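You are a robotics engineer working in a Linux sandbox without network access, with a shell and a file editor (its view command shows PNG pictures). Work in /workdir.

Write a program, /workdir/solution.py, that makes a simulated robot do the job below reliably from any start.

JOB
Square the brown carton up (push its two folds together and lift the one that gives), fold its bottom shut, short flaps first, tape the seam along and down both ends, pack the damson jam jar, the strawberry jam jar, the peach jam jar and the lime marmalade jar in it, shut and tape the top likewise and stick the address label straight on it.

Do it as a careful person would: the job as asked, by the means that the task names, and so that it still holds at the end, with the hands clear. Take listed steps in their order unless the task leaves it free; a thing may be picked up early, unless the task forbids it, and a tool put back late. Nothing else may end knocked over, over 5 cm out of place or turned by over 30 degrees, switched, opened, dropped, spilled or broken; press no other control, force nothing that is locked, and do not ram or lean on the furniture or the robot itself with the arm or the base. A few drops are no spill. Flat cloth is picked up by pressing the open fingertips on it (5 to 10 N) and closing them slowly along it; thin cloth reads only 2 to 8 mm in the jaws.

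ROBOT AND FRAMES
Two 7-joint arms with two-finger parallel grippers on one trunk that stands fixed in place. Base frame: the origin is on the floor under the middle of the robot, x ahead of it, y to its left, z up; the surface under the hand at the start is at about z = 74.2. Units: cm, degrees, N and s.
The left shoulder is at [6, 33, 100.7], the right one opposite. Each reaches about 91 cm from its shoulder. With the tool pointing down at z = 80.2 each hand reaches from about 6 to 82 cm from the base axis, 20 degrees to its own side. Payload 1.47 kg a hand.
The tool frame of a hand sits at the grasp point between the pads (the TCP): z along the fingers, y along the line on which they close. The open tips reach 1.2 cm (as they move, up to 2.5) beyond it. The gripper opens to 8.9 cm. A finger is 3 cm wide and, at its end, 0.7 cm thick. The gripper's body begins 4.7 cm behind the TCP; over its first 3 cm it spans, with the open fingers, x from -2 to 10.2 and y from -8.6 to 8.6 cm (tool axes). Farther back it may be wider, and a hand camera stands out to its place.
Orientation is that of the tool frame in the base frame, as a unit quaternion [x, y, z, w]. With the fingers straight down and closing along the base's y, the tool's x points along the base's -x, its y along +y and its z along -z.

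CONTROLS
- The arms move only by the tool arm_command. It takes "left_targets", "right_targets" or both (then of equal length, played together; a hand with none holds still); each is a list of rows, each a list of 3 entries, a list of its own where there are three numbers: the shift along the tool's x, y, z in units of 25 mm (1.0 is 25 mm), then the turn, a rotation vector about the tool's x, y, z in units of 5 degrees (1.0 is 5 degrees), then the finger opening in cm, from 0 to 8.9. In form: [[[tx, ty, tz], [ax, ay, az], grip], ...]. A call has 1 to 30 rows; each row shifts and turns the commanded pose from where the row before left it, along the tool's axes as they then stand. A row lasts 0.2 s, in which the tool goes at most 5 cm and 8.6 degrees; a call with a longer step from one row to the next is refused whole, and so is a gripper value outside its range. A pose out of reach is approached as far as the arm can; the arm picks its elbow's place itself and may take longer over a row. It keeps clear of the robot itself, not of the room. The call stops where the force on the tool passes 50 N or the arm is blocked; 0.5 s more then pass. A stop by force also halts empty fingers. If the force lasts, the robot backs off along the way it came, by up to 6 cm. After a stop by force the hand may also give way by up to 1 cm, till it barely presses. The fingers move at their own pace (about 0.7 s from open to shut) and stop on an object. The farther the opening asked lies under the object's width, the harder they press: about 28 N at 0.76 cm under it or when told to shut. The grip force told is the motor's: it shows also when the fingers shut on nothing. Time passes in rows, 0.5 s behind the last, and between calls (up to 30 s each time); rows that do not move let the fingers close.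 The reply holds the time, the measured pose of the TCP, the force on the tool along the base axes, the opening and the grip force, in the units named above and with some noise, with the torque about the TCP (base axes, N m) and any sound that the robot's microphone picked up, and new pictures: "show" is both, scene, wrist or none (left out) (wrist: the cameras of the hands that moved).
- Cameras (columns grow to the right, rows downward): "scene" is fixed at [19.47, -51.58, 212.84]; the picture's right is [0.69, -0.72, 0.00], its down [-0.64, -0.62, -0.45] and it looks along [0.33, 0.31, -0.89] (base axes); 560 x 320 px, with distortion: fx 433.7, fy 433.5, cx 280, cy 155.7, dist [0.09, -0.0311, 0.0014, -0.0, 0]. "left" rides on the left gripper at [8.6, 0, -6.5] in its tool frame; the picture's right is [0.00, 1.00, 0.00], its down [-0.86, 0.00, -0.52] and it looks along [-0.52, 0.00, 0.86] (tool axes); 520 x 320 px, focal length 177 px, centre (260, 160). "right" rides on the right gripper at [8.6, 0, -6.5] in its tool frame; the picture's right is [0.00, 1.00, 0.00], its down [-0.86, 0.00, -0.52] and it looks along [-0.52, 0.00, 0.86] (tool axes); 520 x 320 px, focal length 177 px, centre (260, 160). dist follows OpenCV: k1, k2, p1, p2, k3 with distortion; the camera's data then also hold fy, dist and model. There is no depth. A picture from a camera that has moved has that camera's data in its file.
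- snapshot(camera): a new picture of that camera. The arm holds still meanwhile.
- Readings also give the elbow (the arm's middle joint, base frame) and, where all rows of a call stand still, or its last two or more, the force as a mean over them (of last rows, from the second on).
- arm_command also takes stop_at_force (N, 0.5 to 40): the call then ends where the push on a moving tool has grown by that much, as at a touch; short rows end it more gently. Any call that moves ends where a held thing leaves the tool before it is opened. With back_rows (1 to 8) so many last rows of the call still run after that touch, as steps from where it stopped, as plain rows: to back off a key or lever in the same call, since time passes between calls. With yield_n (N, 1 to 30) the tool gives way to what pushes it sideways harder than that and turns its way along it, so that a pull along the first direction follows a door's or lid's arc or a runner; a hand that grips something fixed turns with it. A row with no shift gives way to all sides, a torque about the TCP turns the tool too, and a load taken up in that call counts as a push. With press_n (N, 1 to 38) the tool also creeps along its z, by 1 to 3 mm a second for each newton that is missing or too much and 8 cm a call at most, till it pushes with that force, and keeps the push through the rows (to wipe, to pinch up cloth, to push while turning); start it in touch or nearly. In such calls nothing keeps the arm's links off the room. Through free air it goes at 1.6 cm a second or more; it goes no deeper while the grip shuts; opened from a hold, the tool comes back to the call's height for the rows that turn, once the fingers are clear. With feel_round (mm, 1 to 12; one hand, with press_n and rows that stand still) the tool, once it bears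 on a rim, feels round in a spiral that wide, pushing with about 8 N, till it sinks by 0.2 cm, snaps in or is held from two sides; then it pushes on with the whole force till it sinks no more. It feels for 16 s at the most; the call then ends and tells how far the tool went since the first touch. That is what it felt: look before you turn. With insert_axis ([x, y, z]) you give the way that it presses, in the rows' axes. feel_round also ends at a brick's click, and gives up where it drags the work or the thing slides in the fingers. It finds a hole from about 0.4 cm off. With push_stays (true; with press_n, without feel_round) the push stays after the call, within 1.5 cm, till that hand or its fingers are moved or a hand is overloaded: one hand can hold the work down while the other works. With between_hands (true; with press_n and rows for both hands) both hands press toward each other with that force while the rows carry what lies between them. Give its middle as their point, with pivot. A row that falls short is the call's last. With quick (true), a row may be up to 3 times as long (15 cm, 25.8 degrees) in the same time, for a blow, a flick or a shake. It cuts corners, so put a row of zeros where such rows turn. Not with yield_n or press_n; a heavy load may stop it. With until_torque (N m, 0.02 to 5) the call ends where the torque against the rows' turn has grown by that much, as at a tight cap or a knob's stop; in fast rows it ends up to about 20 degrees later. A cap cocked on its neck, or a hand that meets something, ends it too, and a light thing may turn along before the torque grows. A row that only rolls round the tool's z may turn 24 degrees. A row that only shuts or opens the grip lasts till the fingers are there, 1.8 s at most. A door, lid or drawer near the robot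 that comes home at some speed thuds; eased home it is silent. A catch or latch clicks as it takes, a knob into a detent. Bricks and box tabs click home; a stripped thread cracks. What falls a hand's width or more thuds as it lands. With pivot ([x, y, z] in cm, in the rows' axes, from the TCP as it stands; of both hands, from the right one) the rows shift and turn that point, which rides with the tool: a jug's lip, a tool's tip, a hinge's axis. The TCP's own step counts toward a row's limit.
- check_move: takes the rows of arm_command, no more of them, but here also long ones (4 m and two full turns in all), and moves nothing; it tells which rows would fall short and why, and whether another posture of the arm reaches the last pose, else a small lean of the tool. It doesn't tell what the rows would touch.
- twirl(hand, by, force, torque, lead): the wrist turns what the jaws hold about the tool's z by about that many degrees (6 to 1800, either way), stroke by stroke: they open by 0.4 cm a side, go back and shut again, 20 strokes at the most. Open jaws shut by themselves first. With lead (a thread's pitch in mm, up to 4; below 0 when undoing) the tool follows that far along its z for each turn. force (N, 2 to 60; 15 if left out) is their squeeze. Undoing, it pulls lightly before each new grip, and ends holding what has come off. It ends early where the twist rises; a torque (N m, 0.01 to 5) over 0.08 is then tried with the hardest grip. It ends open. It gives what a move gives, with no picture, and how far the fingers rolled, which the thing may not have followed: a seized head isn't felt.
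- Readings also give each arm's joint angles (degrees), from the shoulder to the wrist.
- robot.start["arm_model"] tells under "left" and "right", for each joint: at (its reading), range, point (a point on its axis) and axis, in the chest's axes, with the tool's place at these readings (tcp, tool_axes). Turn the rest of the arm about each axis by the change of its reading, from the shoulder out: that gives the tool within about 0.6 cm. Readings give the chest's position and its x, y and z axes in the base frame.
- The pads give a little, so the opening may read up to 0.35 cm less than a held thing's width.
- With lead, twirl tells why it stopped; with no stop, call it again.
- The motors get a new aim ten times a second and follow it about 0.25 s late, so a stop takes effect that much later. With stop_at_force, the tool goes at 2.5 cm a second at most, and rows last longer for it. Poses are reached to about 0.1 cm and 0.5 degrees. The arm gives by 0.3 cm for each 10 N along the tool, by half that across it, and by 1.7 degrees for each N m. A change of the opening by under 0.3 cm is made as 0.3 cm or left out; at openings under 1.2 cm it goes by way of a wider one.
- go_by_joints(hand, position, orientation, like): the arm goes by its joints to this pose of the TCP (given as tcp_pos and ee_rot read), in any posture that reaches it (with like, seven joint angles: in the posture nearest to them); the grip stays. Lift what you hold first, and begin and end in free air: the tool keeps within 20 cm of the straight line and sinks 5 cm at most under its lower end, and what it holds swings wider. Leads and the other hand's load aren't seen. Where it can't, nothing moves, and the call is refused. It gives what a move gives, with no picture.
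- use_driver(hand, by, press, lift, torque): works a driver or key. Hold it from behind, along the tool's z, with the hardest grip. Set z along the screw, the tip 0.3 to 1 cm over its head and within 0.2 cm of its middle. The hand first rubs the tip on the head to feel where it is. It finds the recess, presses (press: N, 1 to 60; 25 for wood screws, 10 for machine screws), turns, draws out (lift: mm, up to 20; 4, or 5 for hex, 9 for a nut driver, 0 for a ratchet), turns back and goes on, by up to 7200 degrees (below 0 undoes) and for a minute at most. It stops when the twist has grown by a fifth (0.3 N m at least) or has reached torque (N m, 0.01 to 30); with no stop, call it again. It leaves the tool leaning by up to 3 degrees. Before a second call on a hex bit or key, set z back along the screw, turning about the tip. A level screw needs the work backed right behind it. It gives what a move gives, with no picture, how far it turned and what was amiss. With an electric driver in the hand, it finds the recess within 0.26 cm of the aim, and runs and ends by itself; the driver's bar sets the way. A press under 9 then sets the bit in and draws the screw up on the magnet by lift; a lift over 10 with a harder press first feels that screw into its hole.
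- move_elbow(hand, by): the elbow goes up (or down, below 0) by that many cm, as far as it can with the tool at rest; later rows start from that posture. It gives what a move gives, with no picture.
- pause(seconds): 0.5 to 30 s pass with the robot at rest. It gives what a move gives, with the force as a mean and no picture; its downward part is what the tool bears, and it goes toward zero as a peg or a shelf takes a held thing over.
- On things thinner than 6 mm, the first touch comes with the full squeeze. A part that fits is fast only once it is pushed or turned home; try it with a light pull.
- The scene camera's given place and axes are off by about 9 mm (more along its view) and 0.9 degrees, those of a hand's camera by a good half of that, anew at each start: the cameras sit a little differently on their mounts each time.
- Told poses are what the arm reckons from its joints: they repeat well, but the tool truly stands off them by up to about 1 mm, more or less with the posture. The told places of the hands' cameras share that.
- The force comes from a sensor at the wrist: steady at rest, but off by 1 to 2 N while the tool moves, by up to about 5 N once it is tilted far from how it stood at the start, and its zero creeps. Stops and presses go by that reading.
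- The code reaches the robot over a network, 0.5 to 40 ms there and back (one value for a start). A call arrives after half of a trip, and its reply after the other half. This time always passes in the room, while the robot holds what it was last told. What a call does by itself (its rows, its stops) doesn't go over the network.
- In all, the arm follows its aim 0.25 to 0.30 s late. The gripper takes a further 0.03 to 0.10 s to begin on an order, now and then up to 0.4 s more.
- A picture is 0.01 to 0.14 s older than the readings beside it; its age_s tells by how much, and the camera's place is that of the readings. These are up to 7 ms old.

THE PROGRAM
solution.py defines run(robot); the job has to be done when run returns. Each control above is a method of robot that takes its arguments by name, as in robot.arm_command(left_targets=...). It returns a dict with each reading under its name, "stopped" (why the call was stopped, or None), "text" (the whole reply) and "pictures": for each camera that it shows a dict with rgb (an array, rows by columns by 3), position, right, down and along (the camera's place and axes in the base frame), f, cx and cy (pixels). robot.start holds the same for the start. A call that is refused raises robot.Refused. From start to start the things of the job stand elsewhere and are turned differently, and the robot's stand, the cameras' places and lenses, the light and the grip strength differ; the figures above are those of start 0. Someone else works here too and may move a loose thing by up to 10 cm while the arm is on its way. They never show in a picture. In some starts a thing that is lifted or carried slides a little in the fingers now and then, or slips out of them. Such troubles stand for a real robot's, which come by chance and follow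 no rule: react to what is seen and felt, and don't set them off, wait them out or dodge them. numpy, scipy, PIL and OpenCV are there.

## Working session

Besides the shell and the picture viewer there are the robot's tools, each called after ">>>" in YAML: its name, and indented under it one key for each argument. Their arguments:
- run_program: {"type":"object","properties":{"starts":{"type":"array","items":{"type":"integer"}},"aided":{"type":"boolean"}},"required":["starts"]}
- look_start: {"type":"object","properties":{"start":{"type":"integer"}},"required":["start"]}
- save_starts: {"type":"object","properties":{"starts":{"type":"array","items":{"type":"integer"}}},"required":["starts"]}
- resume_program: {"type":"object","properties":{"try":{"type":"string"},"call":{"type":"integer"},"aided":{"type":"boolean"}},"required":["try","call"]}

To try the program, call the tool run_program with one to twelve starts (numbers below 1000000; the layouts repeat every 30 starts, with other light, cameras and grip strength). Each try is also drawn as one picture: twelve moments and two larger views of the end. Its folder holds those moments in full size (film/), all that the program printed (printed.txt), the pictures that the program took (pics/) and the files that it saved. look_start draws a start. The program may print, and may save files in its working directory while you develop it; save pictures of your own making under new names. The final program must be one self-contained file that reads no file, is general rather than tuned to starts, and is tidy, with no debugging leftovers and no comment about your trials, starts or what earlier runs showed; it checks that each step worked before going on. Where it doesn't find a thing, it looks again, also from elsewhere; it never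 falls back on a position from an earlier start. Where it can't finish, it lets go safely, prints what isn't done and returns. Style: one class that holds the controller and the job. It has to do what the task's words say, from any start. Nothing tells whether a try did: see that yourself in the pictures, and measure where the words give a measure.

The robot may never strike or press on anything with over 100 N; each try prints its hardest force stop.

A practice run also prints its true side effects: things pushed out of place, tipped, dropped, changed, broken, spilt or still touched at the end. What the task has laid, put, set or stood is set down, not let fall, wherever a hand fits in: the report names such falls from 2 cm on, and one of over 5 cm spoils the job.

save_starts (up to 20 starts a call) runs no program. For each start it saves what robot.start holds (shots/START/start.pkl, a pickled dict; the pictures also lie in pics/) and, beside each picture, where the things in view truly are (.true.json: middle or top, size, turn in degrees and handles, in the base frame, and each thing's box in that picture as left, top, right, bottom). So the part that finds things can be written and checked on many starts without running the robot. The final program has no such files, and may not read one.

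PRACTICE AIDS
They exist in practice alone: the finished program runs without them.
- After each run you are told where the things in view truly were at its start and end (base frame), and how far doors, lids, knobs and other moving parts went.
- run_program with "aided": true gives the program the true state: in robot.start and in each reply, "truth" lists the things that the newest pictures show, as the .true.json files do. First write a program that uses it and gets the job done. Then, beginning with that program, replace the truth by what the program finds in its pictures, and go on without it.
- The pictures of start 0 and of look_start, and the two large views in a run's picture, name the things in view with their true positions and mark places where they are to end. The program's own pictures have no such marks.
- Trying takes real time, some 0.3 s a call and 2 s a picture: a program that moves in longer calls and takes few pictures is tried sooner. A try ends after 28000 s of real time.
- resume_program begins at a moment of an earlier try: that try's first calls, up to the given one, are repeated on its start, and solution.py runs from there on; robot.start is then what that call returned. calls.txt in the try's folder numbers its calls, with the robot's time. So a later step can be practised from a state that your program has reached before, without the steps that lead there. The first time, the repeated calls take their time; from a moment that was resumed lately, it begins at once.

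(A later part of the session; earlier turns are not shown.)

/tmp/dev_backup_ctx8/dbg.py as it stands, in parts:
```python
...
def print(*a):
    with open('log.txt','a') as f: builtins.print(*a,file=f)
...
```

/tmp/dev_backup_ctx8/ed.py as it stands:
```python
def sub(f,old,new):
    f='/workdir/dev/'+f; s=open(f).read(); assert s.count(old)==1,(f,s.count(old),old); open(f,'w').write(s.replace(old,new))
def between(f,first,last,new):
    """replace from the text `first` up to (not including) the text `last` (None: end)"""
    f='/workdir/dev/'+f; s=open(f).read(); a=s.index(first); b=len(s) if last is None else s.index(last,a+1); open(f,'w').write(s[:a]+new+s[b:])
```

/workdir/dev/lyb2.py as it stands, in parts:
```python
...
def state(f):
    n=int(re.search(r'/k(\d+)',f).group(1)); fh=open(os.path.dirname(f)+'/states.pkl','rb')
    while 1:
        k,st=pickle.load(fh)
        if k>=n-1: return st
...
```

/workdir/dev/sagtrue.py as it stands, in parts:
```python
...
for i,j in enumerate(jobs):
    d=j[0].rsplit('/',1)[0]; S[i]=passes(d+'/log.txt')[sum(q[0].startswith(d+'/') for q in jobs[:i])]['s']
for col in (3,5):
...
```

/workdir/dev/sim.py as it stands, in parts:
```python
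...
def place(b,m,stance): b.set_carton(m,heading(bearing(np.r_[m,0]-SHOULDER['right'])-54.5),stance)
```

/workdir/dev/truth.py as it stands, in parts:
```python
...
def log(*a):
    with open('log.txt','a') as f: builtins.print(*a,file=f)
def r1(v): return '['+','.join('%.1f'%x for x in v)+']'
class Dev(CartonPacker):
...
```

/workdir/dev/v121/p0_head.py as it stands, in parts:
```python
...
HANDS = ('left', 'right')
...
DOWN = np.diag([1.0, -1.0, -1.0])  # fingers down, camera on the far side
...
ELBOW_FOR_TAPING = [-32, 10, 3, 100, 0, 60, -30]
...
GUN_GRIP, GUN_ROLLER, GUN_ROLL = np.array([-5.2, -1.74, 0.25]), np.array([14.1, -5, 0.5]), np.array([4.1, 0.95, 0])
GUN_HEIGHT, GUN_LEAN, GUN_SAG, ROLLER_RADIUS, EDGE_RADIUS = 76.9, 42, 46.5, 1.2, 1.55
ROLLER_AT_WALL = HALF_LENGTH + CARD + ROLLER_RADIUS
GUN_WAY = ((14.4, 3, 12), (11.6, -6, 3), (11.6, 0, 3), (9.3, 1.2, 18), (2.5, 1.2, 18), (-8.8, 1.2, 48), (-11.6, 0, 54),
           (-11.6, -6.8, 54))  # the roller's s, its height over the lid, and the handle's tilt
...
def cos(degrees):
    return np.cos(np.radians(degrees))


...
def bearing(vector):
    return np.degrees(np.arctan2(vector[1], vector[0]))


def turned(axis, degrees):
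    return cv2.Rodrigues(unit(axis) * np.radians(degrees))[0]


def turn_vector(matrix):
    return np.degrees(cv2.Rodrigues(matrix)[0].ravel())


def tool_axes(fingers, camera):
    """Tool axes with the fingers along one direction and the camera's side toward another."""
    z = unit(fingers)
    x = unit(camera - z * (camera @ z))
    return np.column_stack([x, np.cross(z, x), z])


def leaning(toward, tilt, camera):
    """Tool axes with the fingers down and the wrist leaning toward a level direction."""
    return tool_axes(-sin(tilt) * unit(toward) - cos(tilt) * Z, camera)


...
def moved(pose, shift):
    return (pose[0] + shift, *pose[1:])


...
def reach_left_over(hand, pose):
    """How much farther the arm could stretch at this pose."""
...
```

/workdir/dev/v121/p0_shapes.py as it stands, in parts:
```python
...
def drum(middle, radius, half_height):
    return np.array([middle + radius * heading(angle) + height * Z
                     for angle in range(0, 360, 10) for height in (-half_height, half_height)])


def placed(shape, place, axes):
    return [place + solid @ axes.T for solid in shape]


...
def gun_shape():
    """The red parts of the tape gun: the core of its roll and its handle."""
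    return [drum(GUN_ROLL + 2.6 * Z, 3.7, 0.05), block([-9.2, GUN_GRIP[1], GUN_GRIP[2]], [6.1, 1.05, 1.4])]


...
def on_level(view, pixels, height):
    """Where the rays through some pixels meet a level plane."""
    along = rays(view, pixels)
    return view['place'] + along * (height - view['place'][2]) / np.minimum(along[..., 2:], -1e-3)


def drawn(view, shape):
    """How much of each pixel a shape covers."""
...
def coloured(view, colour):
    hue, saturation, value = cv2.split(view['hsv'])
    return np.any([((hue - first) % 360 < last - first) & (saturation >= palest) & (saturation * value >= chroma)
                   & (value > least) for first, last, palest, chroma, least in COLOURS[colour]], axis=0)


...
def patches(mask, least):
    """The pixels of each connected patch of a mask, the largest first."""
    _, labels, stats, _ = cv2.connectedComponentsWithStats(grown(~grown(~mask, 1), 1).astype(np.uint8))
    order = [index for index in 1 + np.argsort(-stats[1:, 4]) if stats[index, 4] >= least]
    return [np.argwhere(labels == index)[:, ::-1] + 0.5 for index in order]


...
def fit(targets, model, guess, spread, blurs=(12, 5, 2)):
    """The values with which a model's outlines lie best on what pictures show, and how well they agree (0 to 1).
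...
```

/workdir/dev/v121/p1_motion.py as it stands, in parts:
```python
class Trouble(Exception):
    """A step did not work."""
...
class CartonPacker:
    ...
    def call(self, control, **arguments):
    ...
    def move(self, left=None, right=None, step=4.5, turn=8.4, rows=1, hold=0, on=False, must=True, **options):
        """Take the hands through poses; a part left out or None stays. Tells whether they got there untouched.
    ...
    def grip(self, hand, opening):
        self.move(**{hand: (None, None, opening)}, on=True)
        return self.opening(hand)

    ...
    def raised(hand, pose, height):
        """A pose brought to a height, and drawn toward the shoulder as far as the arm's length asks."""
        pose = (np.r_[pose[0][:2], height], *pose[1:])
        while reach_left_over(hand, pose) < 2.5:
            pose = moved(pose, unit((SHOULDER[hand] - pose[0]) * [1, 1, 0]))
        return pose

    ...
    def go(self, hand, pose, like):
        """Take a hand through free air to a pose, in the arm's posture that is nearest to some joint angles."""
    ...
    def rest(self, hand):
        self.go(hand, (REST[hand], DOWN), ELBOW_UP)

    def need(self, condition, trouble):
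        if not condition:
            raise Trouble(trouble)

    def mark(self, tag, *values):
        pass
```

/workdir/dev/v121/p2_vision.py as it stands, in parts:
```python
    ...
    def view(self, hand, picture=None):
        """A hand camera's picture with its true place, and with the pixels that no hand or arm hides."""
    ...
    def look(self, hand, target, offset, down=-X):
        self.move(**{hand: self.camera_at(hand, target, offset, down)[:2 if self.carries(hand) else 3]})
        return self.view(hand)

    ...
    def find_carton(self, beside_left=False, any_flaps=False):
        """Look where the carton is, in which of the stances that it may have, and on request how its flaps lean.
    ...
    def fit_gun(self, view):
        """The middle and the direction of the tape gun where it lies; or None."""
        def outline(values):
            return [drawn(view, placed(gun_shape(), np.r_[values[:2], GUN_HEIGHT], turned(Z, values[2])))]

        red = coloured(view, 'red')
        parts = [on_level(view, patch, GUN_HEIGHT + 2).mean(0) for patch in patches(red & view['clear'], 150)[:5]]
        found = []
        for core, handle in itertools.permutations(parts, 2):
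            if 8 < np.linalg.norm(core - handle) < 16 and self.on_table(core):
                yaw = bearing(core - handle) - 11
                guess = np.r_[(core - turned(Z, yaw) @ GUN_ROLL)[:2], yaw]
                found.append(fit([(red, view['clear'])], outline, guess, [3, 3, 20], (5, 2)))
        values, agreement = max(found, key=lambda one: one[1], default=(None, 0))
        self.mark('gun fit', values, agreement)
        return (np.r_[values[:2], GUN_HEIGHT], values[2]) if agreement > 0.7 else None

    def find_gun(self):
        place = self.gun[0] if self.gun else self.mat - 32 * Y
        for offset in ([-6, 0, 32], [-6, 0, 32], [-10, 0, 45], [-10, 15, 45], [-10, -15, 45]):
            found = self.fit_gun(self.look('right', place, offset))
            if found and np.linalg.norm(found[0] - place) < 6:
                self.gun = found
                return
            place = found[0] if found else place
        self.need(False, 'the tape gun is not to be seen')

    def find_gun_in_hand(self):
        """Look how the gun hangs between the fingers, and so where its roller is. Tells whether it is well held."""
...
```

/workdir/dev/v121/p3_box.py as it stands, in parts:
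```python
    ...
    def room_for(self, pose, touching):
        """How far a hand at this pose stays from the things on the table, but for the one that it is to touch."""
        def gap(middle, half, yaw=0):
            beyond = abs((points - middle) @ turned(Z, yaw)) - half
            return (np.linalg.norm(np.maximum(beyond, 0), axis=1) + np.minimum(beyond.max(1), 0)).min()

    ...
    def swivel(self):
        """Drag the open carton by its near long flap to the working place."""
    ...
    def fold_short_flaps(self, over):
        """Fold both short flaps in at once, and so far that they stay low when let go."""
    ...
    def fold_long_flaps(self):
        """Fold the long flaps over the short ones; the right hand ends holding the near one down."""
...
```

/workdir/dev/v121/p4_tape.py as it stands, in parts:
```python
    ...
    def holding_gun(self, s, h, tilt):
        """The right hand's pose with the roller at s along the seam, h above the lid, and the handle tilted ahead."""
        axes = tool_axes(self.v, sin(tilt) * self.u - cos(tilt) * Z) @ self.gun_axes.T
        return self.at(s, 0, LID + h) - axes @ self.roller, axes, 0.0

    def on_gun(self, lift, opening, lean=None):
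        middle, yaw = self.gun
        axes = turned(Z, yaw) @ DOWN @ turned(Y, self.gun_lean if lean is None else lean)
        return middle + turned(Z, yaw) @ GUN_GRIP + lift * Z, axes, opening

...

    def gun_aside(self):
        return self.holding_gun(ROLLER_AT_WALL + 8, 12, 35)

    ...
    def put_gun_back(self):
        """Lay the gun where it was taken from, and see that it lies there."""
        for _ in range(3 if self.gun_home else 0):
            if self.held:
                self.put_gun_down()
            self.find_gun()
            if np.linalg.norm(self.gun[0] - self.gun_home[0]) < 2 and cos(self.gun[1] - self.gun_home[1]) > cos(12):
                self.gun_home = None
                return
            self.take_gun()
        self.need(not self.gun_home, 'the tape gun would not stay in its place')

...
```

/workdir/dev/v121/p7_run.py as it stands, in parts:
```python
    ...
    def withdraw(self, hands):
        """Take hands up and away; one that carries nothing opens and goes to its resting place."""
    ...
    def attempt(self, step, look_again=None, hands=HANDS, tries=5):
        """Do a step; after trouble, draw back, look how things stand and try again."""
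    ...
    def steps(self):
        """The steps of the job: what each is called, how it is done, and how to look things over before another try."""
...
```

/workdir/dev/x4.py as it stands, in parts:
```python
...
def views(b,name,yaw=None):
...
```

```bash
cd /workdir && grep -H "TROUBLE the tape gun slipped" runs/*/log.txt | sed 's/TROUBLE the tape gun slipped out of the fingers//; s/\/log.txt//' | cut -c6-200; cat dev/x5.py; ls runs | cut -c1-3 | uniq -c | tail -40 | tr '\n' ' '
```

```text
066_start88:197  L[-66.3,24.9,23.7] F[0.2,0.2,-0.1] w0.0 [-7,-29,1,119,0,90,-6] R[30.8,-24.7,2.9] F[-0.0,-1.3,-0.1] w0.0 [-48,34,17,89,11,35,-45] snap
075_start167:491  L[-56.9,25.9,30.3] F[0.9,0.3,0.4] w0.0 [-8,-29,1,119,1,90,-6] R[21.6,-32.7,17.8] F[0.3,-0.2,0.2] w0.0 [-30,9,-1,102,6,59,-34]
076_start178:140  L[-4.8,-0.3,6.4] F[-0.6,1.0,5.3] w3.6 [42,42,6,88,6,-2,-12] R[21.7,-13.2,21.4] F[0.5,-0.7,-1.4] w0.0 [-23,15,0,87,19,52,25] thud
085_start219:199  L[-58.7,28.8,23.7] F[0.4,-0.3,0.8] w0.0 [-7,-29,1,119,0,90,-6] R[24.5,-32.3,11.4] F[-0.6,-0.1,0.0] w0.0 [-36,17,1,92,7,61,-35]
088_start240:129  L[-5.1,-0.1,6.3] F[-2.4,0.7,5.9] w3.6 [61,28,-9,98,108,-9,-96] R[15.9,-29.2,10.8] F[0.3,0.2,0.6] w0.0 [-15,3,-5,111,4,55,-23]
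088_start240:175  L[-5.0,-0.1,6.6] F[-0.1,0.0,4.7] w3.7 [62,28,-10,98,108,-8,-95] R[18.9,-27.0,-6.2] F[0.3,0.3,0.4] w0.0 [-31,20,13,124,113,12,-135]
088_start240:280  L[-50.2,29.8,23.7] F[-0.3,0.2,-0.1] w0.0 [-7,-29,1,118,0,90,-6] R[18.2,-27.5,-0.8] F[0.7,0.1,0.3] w0.0 [-46,11,29,131,63,9,-83]
088_start240:570  L[-4.8,-0.2,6.0] F[-2.1,2.1,5.7] w3.6 [22,41,37,109,50,-31,-58] R[16.1,-19.6,21.9] F[0.4,0.1,-0.4] w0.0 [-15,0,1,113,13,48,10] thud
095_start293:563  L[-51.4,28.8,30.3] F[0.2,-0.4,-0.4] w0.0 [-7,-29,1,119,0,89,-6] R[19.7,-28.2,5.6] F[0.1,-1.1,0.5] w0.0 [-37,12,21,130,72,4,-85]
095_start295:466  L[-4.8,0.1,5.9] F[-1.3,1.8,5.4] w3.6 [19,41,41,110,53,-33,-61] R[20.2,-25.4,17.6] F[-0.8,-1.6,0.7] w0.0 [-15,11,-2,101,4,57,-20]
096_start300:193  L[-51.4,28.7,23.7] F[-0.7,0.2,0.0] w0.0 [-8,-29,2,119,1,90,-6] R[16.1,-26.7,12.1] F[-0.3,0.0,0.1] w0.0 [-21,2,1,111,6,55,-17] thud
096_start306:132  L[-5.0,-0.1,6.3] F[-0.0,-0.1,5.2] w3.6 [65,27,-14,100,110,-6,-96] R[13.3,-22.8,13.2] F[0.4,0.2,0.2] w0.0 [-7,-1,-5,114,7,53,-5]
113_start343:543  L[-58.8,25.1,30.4] F[0.4,-0.4,-0.4] w0.0 [-7,-29,1,118,0,90,-6] R[24.7,-22.7,17.4] F[0.7,0.6,-0.3] w0.0 [-29,26,10,80,0,63,-20]
116_start1003:219  L[-57.9,26.1,23.7] F[0.2,-0.1,-0.1] w0.0 [-7,-29,1,118,0,90,-6] R[24.2,-23.5,11.2] F[-1.4,0.8,0.4] w0.0 [-30,25,10,82,0,63,-20] thud
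117_start1007:200  L[-54.7,27.8,23.7] F[0.0,0.0,0.2] w0.0 [-7,-29,1,119,0,90,-6] R[23.8,-32.7,-6.2] F[0.1,-0.3,1.1] w0.0 [-46,25,15,119,88,18,-121]
117_start1008:197  L[-64.8,24.2,23.7] F[-0.3,-0.1,-0.4] w0.0 [-8,-29,1,118,1,90,-6] R[27.4,-20.8,14.2] F[-0.2,-0.2,-0.3] w0.0 [-32,20,0,85,11,61,-18]
120_start1015:608  L[-4.9,-0.2,5.9] F[-1.6,0.2,5.7] w3.6 [18,40,41,112,50,-34,-57] R[19.3,-20.9,20.5] F[0.5,-0.7,-0.1] w0.0 [-9,6,-5,105,10,52,1] thud
def spill(b,name,rng):
    """practice only: take a jar, tip it and let it go just above the table"""
    b.find_jars([name]); place=b.jars[name].copy(); b.rest('right')
    back=rng.uniform()<0.5
    if not b.take_jar('left',name,(0,) if back else (48,35),2): log('cannot take',name); return
    for _ in range(600):
        p=place+np.r_[rng.uniform(-6,6,2),0]; yaw=rng.uniform(-180,180); p[2]=TABLE_TOP+4.2
        pose=p,leaning(heading(yaw),14,heading(yaw)),5.8; end=p+1*heading(yaw)
        if abs(yaw)>(70 if back else 125): continue
        if back: pose=p+0.5*Z,leaning(-heading(yaw),62,heading(yaw)),5.8; end=p-1*heading(yaw)
        if -13<end[0]-b.mat[0]<14 and end[1]<b.mat[1]+50 and min(reach_left_over('left',pose),reach_left_over('left',moved(pose,14*Z)))>3 and all(np.linalg.norm(end-q)>7 for q in b.jars.values()) and not b.under_label(end+[2,0,0]) and b.room_for(pose,name)>-0.3: break
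    else:
        b.put_down(); b.rest('left'); log('no place',name); return
    b.rise('left',99); b.move(left=[b.raised('left',pose[:2],99),moved(pose[:2],12*Z),moved(pose[:2],3*Z)])
    b.move(left=moved(pose[:2],-1*Z),stop_at_force=3); b.held=None
    b.grip('left',7); b.shift('left',14*Z); log(b.ncall,'SPILT',name,r1(p),'yaw %.0f'%(yaw+180*back))
def run(robot):
    b=Dev(robot); b.peek=('jar down',)
    for step in b.steps()[:7]:
        b.attempt(*step[1:]); b.mark('DONE '+step[0])
    rng=np.random.default_rng(int(abs(b.mat[0]*1e4)))
    for name in JARS:
        first=[1]
        def step():
            if first:
                first.pop(); spill(b,name,rng); raise Trouble('spilt on purpose')
            b.pack_jar(name)
        try: b.attempt(step,functools.partial(b.recover_jar,name)); log(b.ncall,'PACKED',name)
        except Trouble as e:
            log(b.ncall,'FAILED',name,e)
            try: b.put_down(); b.withdraw(HANDS); b.look_into_carton()
            except Trouble as e: log('worse',e)
    b.withdraw(HANDS); b.state()
      1 070       8 071       4 072       6 073       6 074      12 075       8 076       6 080       1 081       1 082      10 083       1 084       8 085       1 086       1 087      10 088       1 089      11 090       1 091       1 092      12 093      12 094       8 095      12 096      12 097       3 098       1 099       1 100      12 111      12 112      12 113      12 114       6 115       4 116       6 117       2 118       8 119       8 120      12 121       1 122 
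```

```bash
cd /workdir; sed -n 1,92p dev/p0_shapes.py; grep -n "^def fit" -A24 dev/p0_shapes.py; sed -n 77,175p dev/p0_head.py; grep -n "self\.gun\b\|gun_home" dev/p*.py | grep -v p4_tape; cat dev/r.sh dev/ed.py
```

```text
# A solid is a set of points that stands for its convex hull, and a shape is a list of solids.

def block(middle, half, axes=np.eye(3)):
    return middle + (np.array(list(itertools.product((-1, 1), repeat=3))) * half) @ axes.T


def drum(middle, radius, half_height):
    return np.array([middle + radius * heading(angle) + height * Z
                     for angle in range(0, 360, 10) for height in (-half_height, half_height)])


def placed(shape, place, axes):
    return [place + solid @ axes.T for solid in shape]


def carton_shape(stance, skew, leans):
    """The carton about its middle, with its end walls `skew` out of square.

    `leans` tells, for its bottom and its top, how far the short flaps, the near and the far long flap lean in.
    """
    if stance == 'flat':
        return [block(-0.1 * Z, [FLAT_HALF_LENGTH, LONG_HINGE + FLAP, 0.45])]
    shape, short, long = [], (HALF_LENGTH, HALF_WIDTH, SHORT_HINGE), (HALF_WIDTH, HALF_LENGTH, LONG_HINGE)
    for out, (apart, half, hinge), which in ((X, short, 0), (-X, short, 0), (-Y, long, 1), (Y, long, 2)):
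        along = np.cross(Z, out)
        shape.append(block((apart + CARD / 2) * out, [half + CARD, CARD / 2, LONG_HINGE],
                           np.column_stack([along, out, Z])))
        for end, lean in zip((-Z, Z), leans[:, which]):
            flap, face = cos(lean) * end - sin(lean) * out, sin(lean) * end + cos(lean) * out
            shape.append(block(apart * out + hinge * end + FLAP / 2 * flap + CARD / 2 * face,
                               [half, CARD / 2, FLAP / 2], np.column_stack([along, face, flap])))
    turn = turned(X, {'upright': 0, 'lying': 90, 'on flaps': 180}[stance])
    return placed(shape, np.zeros(3), turn @ np.column_stack([X, sin(skew) * X + cos(skew) * Y, Z]))


def gun_shape():
    """The red parts of the tape gun: the core of its roll and its handle."""
    return [drum(GUN_ROLL + 2.6 * Z, 3.7, 0.05), block([-9.2, GUN_GRIP[1], GUN_GRIP[2]], [6.1, 1.05, 1.4])]


def fallen_jar_shape(x, y, yaw):
    """The lid and the filled body of a jar that lies on the table with its lid toward a direction."""
    return placed([drum(2.5 * Z, LID_RADIUS, 0.6), drum(-1.1 * Z, 2.25, 1.85)],
                  [x, y, TABLE_TOP + JAR_RADIUS], turned(Z, yaw) @ turned(Y, FALLEN_TILT))


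def hand_shape(opening):
    """The two fingers, their links, and then the rest of the hand."""
    return ([block([0, side * (opening / 2 + 0.8), finger_reach(opening) - 3], [1.9, 1.3, 3.5]) for side in (-1, 1)]
            + [block([0, side * (opening / 4 + 4), -4.5], [2.2, 2.6, 2.2]) for side in (-1, 1)]
            + [block([0, 0, -16], [5, 6, 11.5]), block([8, 0, -7.5], [3, 5, 2.5])])


def hand_outline(opening):
    """Points on the outside of a hand and its wrist."""
    tip, links = finger_reach(opening), 5 + 3.6 * opening / 8.9
    parts = [((-1.5, 0, 1.5), (opening / 2 + 0.7,), (tip,)),
             ((-1.5, 1.5), (opening / 2 + 1.2,), tip - np.arange(1.5, 6, 1.5)),
             ((-1.8, 1.8), (links,), (-4.3, -6)), ((-2.3, 2.3), (0, 2.6, 5.2), (-4.7,)), ((-6,), (2,), (-9, -12)),
             ((-3.8, 0, 3.8), (0, 4), (-9, -12, -15)), ((7, 10.2), (0, 2.3, 4.5), (-5.5, -9)),
             ((-4.8, 0, 4.8), (0, 4.5), (-18, -21, -24, -27))]
    return np.array([(x, side * y, z) for part in parts for x, y, z in itertools.product(*part) for side in (-1, 1)])


def project(view, points):
    local = (points - view['place']) @ view['axes']
    return view['centre'] + view['f'] * local[..., :2] / np.maximum(local[..., 2:], 0.5)


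def rays(view, pixels):
    return np.insert((pixels - view['centre']) / view['f'], 2, 1, axis=-1) @ view['axes'].T


def on_level(view, pixels, height):
    """Where the rays through some pixels meet a level plane."""
    along = rays(view, pixels)
    return view['place'] + along * (height - view['place'][2]) / np.minimum(along[..., 2:], -1e-3)


def drawn(view, shape):
    """How much of each pixel a shape covers."""
    rows, columns = view['hsv'].shape[:2]
    canvas = np.zeros((2 * rows, 2 * columns), np.uint8)
    for solid in shape:
        if ((solid - view['place']) @ view['axes'][:, 2]).max() > 1:
            cv2.fillConvexPoly(canvas, cv2.convexHull(np.int32(32 * project(view, solid) - 8)), 255, shift=4)
    return cv2.resize(canvas, (columns, rows), interpolation=cv2.INTER_AREA).astype(np.float32) / 255


def coloured(view, colour):
    hue, saturation, value = cv2.split(view['hsv'])
    return np.any([((hue - first) % 360 < last - first) & (saturation >= palest) & (saturation * value >= chroma)
160:def fit(targets, model, guess, spread, blurs=(12, 5, 2)):
161-    """The values with which a model's outlines lie best on what pictures show, and how well they agree (0 to 1).
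162-
163-    A target is (pixels that show the thing, pixels that count); the model gives a drawing for each target.
164-    `spread` says how far the values may be from the guess, in cm or degrees.
165-    """
166-    def misfit(values, blur):
167-        parts = [cv2.resize((drawing - seen) * counts, None, fx=1.5 / blur, fy=1.5 / blur, interpolation=cv2.INTER_AREA)
168-                 for drawing, (seen, counts) in zip(model(values), targets)]
169-        parts = [cv2.GaussianBlur(part, (0, 0), 1.5).ravel() for part in parts]
170-        return np.r_[np.concatenate(parts) * np.sqrt(blur), (values - guess) / spread]
171-
172-    best = np.array(guess, float)
173-    for blur in blurs:
174-        steps = np.eye(len(best)) * 0.2 * np.sqrt(blur)
175-        for _ in range(6):
176-            slopes = np.column_stack([(misfit(best + step, blur) - misfit(best - step, blur)) / (2 * step.max())
177-                                      for step in steps])
178-            change = np.linalg.lstsq(slopes, -misfit(best, blur), rcond=None)[0]
179-            best += change
180-            if np.abs(change).max() < 0.02 * blur:
181-                break
182-    both = either = 0
183-    for drawing, (seen, counts) in zip(model(best), targets):
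184-        inside = drawing > 0.5
def sin(degrees):
    return np.sin(np.radians(degrees))


def cos(degrees):
    return np.cos(np.radians(degrees))


def unit(vector):
    return np.asarray(vector, float) / np.linalg.norm(vector)


def heading(degrees):
    return np.array([cos(degrees), sin(degrees), 0.0])


def bearing(vector):
    return np.degrees(np.arctan2(vector[1], vector[0]))


def turned(axis, degrees):
    return cv2.Rodrigues(unit(axis) * np.radians(degrees))[0]


def turn_vector(matrix):
    return np.degrees(cv2.Rodrigues(matrix)[0].ravel())


def tool_axes(fingers, camera):
    """Tool axes with the fingers along one direction and the camera's side toward another."""
    z = unit(fingers)
    x = unit(camera - z * (camera @ z))
    return np.column_stack([x, np.cross(z, x), z])


def leaning(toward, tilt, camera):
    """Tool axes with the fingers down and the wrist leaning toward a level direction."""
    return tool_axes(-sin(tilt) * unit(toward) - cos(tilt) * Z, camera)


def finger_reach(opening):
    """How far the fingertips stand beyond the TCP."""
    return 1.2 + 1.3 * np.sqrt(max(0.0, 1 - (opening / 8.9) ** 2.2))


def by_tips(tips, axes, opening=0.0):
    return tips - finger_reach(opening) * axes[:, 2], axes, opening


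def moved(pose, shift):
    return (pose[0] + shift, *pose[1:])


def swing_and_twist(hand, axes):
    """Tool axes as a swing of the fingers from straight down and a twist about them, within the wrist's range."""
    across = np.cross(-Z, axes[:, 2])
    size = np.linalg.norm(across)
    swing = across / size * np.arctan2(size, -axes[2, 2]) if size > 1e-9 else np.zeros(3)
    rest = DOWN @ cv2.Rodrigues(swing)[0].T @ axes
    twist = bearing(rest[:, 0])
    return swing, twist + 360 * SIDE[hand] * (twist * SIDE[hand] < -172)


def reach_left_over(hand, pose):
    """How much farther the arm could stretch at this pose."""
    arm = pose[0] - WRIST_LENGTH * pose[1][:, 2] - SHOULDER[hand]
    along = unit(arm) @ pose[1][:, 2]
    return np.sqrt(64.9 ** 2 - (7.6 * along) ** 2) + 7.6 * np.sqrt(1 - along ** 2) - np.linalg.norm(arm)



dev/p1_motion.py:22:        self.gun = self.gun_home = self.gun_lean = self.gun_axes = self.roller = None
dev/p2_vision.py:68:        self.gun = self.fit_gun(views[-1])
dev/p2_vision.py:115:        if self.gun:
dev/p2_vision.py:116:            counts = counts & (drawn(view, placed([drum(GUN_ROLL, 6, 3)], self.gun[0], turned(Z, self.gun[1]))) == 0)
dev/p2_vision.py:196:        place = self.gun[0] if self.gun else self.mat - 32 * Y
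dev/p2_vision.py:200:                self.gun = found
dev/p2_vision.py:232:        return self.on_table(place) and not at_carton and not (self.gun and np.linalg.norm(place - self.gun[0]) < 16)
dev/p3_box.py:22:        if self.gun:
dev/p3_box.py:23:            gaps['tape gun'] = gap(self.gun[0], [15.3, 6.3, 2.9], self.gun[1])
#!/bin/bash
# r.sh try call xN.py : build for resume_program with the packer's state after that call
cd /workdir; python3 - "$1" "$2" > /tmp/state.py <<'P'
import pickle,sys,base64
f=open(f'/workdir/runs/{sys.argv[1]}/states.pkl','rb')
while True:
    n,d=pickle.load(f)
    if n==int(sys.argv[2]): break
print('STATE=%r'%base64.b64encode(pickle.dumps(d)))
P
dev/b.sh /tmp/state.py $3
def sub(f,old,new):
    f='/workdir/dev/'+f; s=open(f).read(); assert s.count(old)==1,(f,s.count(old),old); open(f,'w').write(s.replace(old,new))
def between(f,first,last,new):
    """replace from the text `first` up to (not including) the text `last` (None: end)"""
    f='/workdir/dev/'+f; s=open(f).read(); a=s.index(first); b=len(s) if last is None else s.index(last,a+1); open(f,'w').write(s[:a]+new+s[b:])
```

```bash
cd /workdir && grep -h " gun fit " runs/11[1-9]*/log.txt runs/120*/log.txt | awk '{print $NF}' | python3 -c "
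import sys,numpy as np
a=np.array([float(x) for x in sys.stdin]); print(len(a),np.percentile(a,[0,0.5,1,2,5,10,50]))"
python3 - <<'E'
exec(open('/workdir/dev/ed.py').read())
sub('p2_vision.py',"placed([drum(GUN_ROLL, 6, 3)], self.gun[0], turned(Z, self.gun[1]))) == 0)","placed([drum(GUN_ROLL, 6, 3)], *self.gun)) == 0)")
sub('p2_vision.py','"""The middle and the direction of the tape gun where it lies; or None."""','"""The middle and the axes of the tape gun where it lies flat; or None."""')
sub('p2_vision.py',"return (np.r_[values[:2], GUN_HEIGHT], values[2]) if agreement > 0.7 else None\n",
'''return (np.r_[values[:2], GUN_HEIGHT], turned(Z, values[2])) if agreement > 0.7 else None

    def fit_fallen_gun(self, views):
        """The middle and the axes of the tape gun where it stands on edge or leans, from two views; or None."""
        def pose(values):
            return values[:3], axes @ cv2.Rodrigues(np.radians(values[3:]))[0]

        def outline(values):
            return [drawn(view, placed(gun_shape(), *pose(values))) for view in views]

        targets, found = [(coloured(view, 'red'), view['clear']) for view in views], []
        pairs = itertools.permutations(patches(np.all(targets[0], axis=0), 80)[:5], 2)
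        for pair, heights in itertools.product(pairs, ((3, 1), (3, 9), (10, 4))):
            core, handle = (on_level(views[0], patch, GUN_HEIGHT + h).mean(0) for patch, h in zip(pair, heights))
            if 9 < np.linalg.norm(core - handle) < 18 and np.linalg.norm(core - self.mat + 15 * Y) < 40:
                axes = tool_axes(core - handle, views[0]['place'] - core) @ turned(X + Z, 180) @ turned(Z, -11)
                values, agreement = fit(targets, outline, np.r_[core - axes @ GUN_ROLL, 0, 0, 0], [5] * 3 + [30] * 3)
                found.append((agreement, pose(values)))
        agreement, gun = max(found, key=lambda one: one[0], default=(0, None))
        self.mark('fallen gun fit', agreement, *((gun[0], gun[1][:, 0], gun[1][:, 2]) if gun else ()))
        return gun if agreement > 0.7 else None

    def find_fallen_gun(self):
        """Look for the gun all round the carton's right end, and once it is seen, toward the face of its roll."""
        for ahead, left in ((12, -18), (12, 0), (-4, -25)):
            gun = self.fit_fallen_gun([self.look('right', self.mat + [ahead, left, 0], offset)
                                       for offset in ([-16, -22, 30], [-20, 0, 36])])
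            if gun:
                above = gun[0] + 28 * Z + 18 * gun[1][:, 2] * [1, 1, 0]
                return self.fit_fallen_gun([self.look('right', gun[0], above - gun[0] + aside)
                                            for aside in ([-8, -7, 0], [-8, 7, 0])]) or gun
        raise Trouble('the tape gun is not to be seen')
''')
sub('p2_vision.py',"""            place = found[0] if found else place
        self.need(False, 'the tape gun is not to be seen')""","""            place = found[0] if found else place
        self.gun = self.find_fallen_gun()""")
sub('p3_box.py',"""        def gap(middle, half, yaw=0):
            beyond = abs((points - middle) @ turned(Z, yaw)) - half""","""        def gap(middle, half, yaw=0):
            beyond = abs((points - middle) @ turned(Z, yaw)) - half""")
sub('p3_box.py',"self.gun[0], [15.3, 6.3, 2.9], self.gun[1])","self.gun[0], [15.3, 6.3, 2.9], bearing(self.gun[1][:, 0]))")
between('p4_tape.py',"    def on_gun(self","    def gun_aside",'''    def on_gun(self, back, opening, lean=None):
        middle, axes = self.gun
        turn = DOWN @ turned(Y, self.gun_lean if lean is None else lean)
        return middle + axes @ (GUN_GRIP + back * Z), axes @ turn, opening

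    def over_gun(self):
        """The gun hanging nose down above its place."""
        return self.raised('right', (self.on_gun(22, 0)[0] - 2 * X, leaning(-X, 10, X), 0.0), GUN_HEIGHT + 22.25)

    def take_gun(self):
        """Grip the gun by its handle and lift it. Where it has fallen close to something, the hand stands steeper."""
        def spare(lean):
            return min(self.room_for(self.on_gun(0, 6.5, lean), 'tape gun'),
                       reach_left_over('right', self.on_gun(8, 6.5, lean)), 1.5)

        self.gun_lean, lies_flat = max((GUN_LEAN, 28, 14, 0), key=spare), self.gun[1][2, 2] > cos(10)
        self.go('right', self.over_gun(), ELBOW_FOR_TAPING)
        for _ in range(4):
            self.move(right=self.on_gun(8, 6.5))
            before, self.gun = self.gun, lies_flat and self.fit_gun(self.view('right')) or self.gun
            if np.linalg.norm(self.gun[0] - before[0]) < 1.5:
                break
        self.move(right=self.on_gun(4.5, 6.5))
        self.need(self.move(right=self.on_gun(0, 6.5), stop_at_force=12), 'the fingers came down on the tape gun')
        self.mark('at gun')
        self.need(1.7 < self.grip('right', 0) < 2.8, 'the fingers missed the handle of the tape gun')
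        self.held, self.gun_home = ('right', 'tape gun'), self.gun_home or self.gun
        self.move(right=[moved(self.on_gun(0, 0), (5 if lies_flat else 12) * Z), self.over_gun()])
        self.mark('gun level')

''')
sub('p4_tape.py',"""            if np.linalg.norm(self.gun[0] - self.gun_home[0]) < 2 and cos(self.gun[1] - self.gun_home[1]) > cos(12):
""","""            turn = turn_vector(self.gun[1] @ self.gun_home[1].T)
            if np.linalg.norm(self.gun[0] - self.gun_home[0]) < 2 and np.linalg.norm(turn) < 12:
""")
E
cat > dev/x7.py <<'E'
def run(robot):
    """practice only: let the gun go at places along its way, and get it back"""
    b=Dev(robot); b.peek=()
    for step in b.steps()[:4]:
        b.attempt(*step[1:]); b.mark('DONE '+step[0])
    b.swivel(); b.fold_short_flaps(118); b.find_carton(any_flaps=True); b.fold_long_flaps(); b.withdraw(HANDS)
    b.find_carton(any_flaps=True)
    rng=np.random.default_rng(int(abs(b.mat[0]*1e4)))
    for k in range(4):
        try:
            b.rest('right'); b.find_gun(); b.take_gun(); b.find_gun_in_hand()
            b.move(right=b.gun_aside(),turn=6)
            f=rng.uniform(0,2) if k else rng.uniform(1,2)
            A,B,C=np.array([ROLLER_AT_WALL+8,12,35]),np.array(GUN_WAY[0]),np.array([ROLLER_AT_WALL+2,-6,3])
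            st=A+(B-A)*f if f<1 else B+(C-B)*(f-1)
            if f>1: b.move(right=b.holding_gun(*B),turn=6)
            b.move(right=b.holding_gun(*st),turn=6)
            b.held=None; b.grip('right',8.9); b.call('pause',seconds=1); log(b.ncall,'LET GO',r1(st)); b.call('snapshot',camera='scene')
            b.withdraw(['right']); b.call('snapshot',camera='scene')
            b.attempt(b.put_gun_back,hands=['right'],tries=3); log(b.ncall,'RECOVERED')
            b.find_carton(any_flaps=True)
        except Trouble as e:
            log(b.ncall,'FAILED',e); break
    b.state()
E
dev/b.sh dev/x7.py
```

```text
341 [0.62  0.787 0.79  0.8   0.82  0.84  0.88 ]
```

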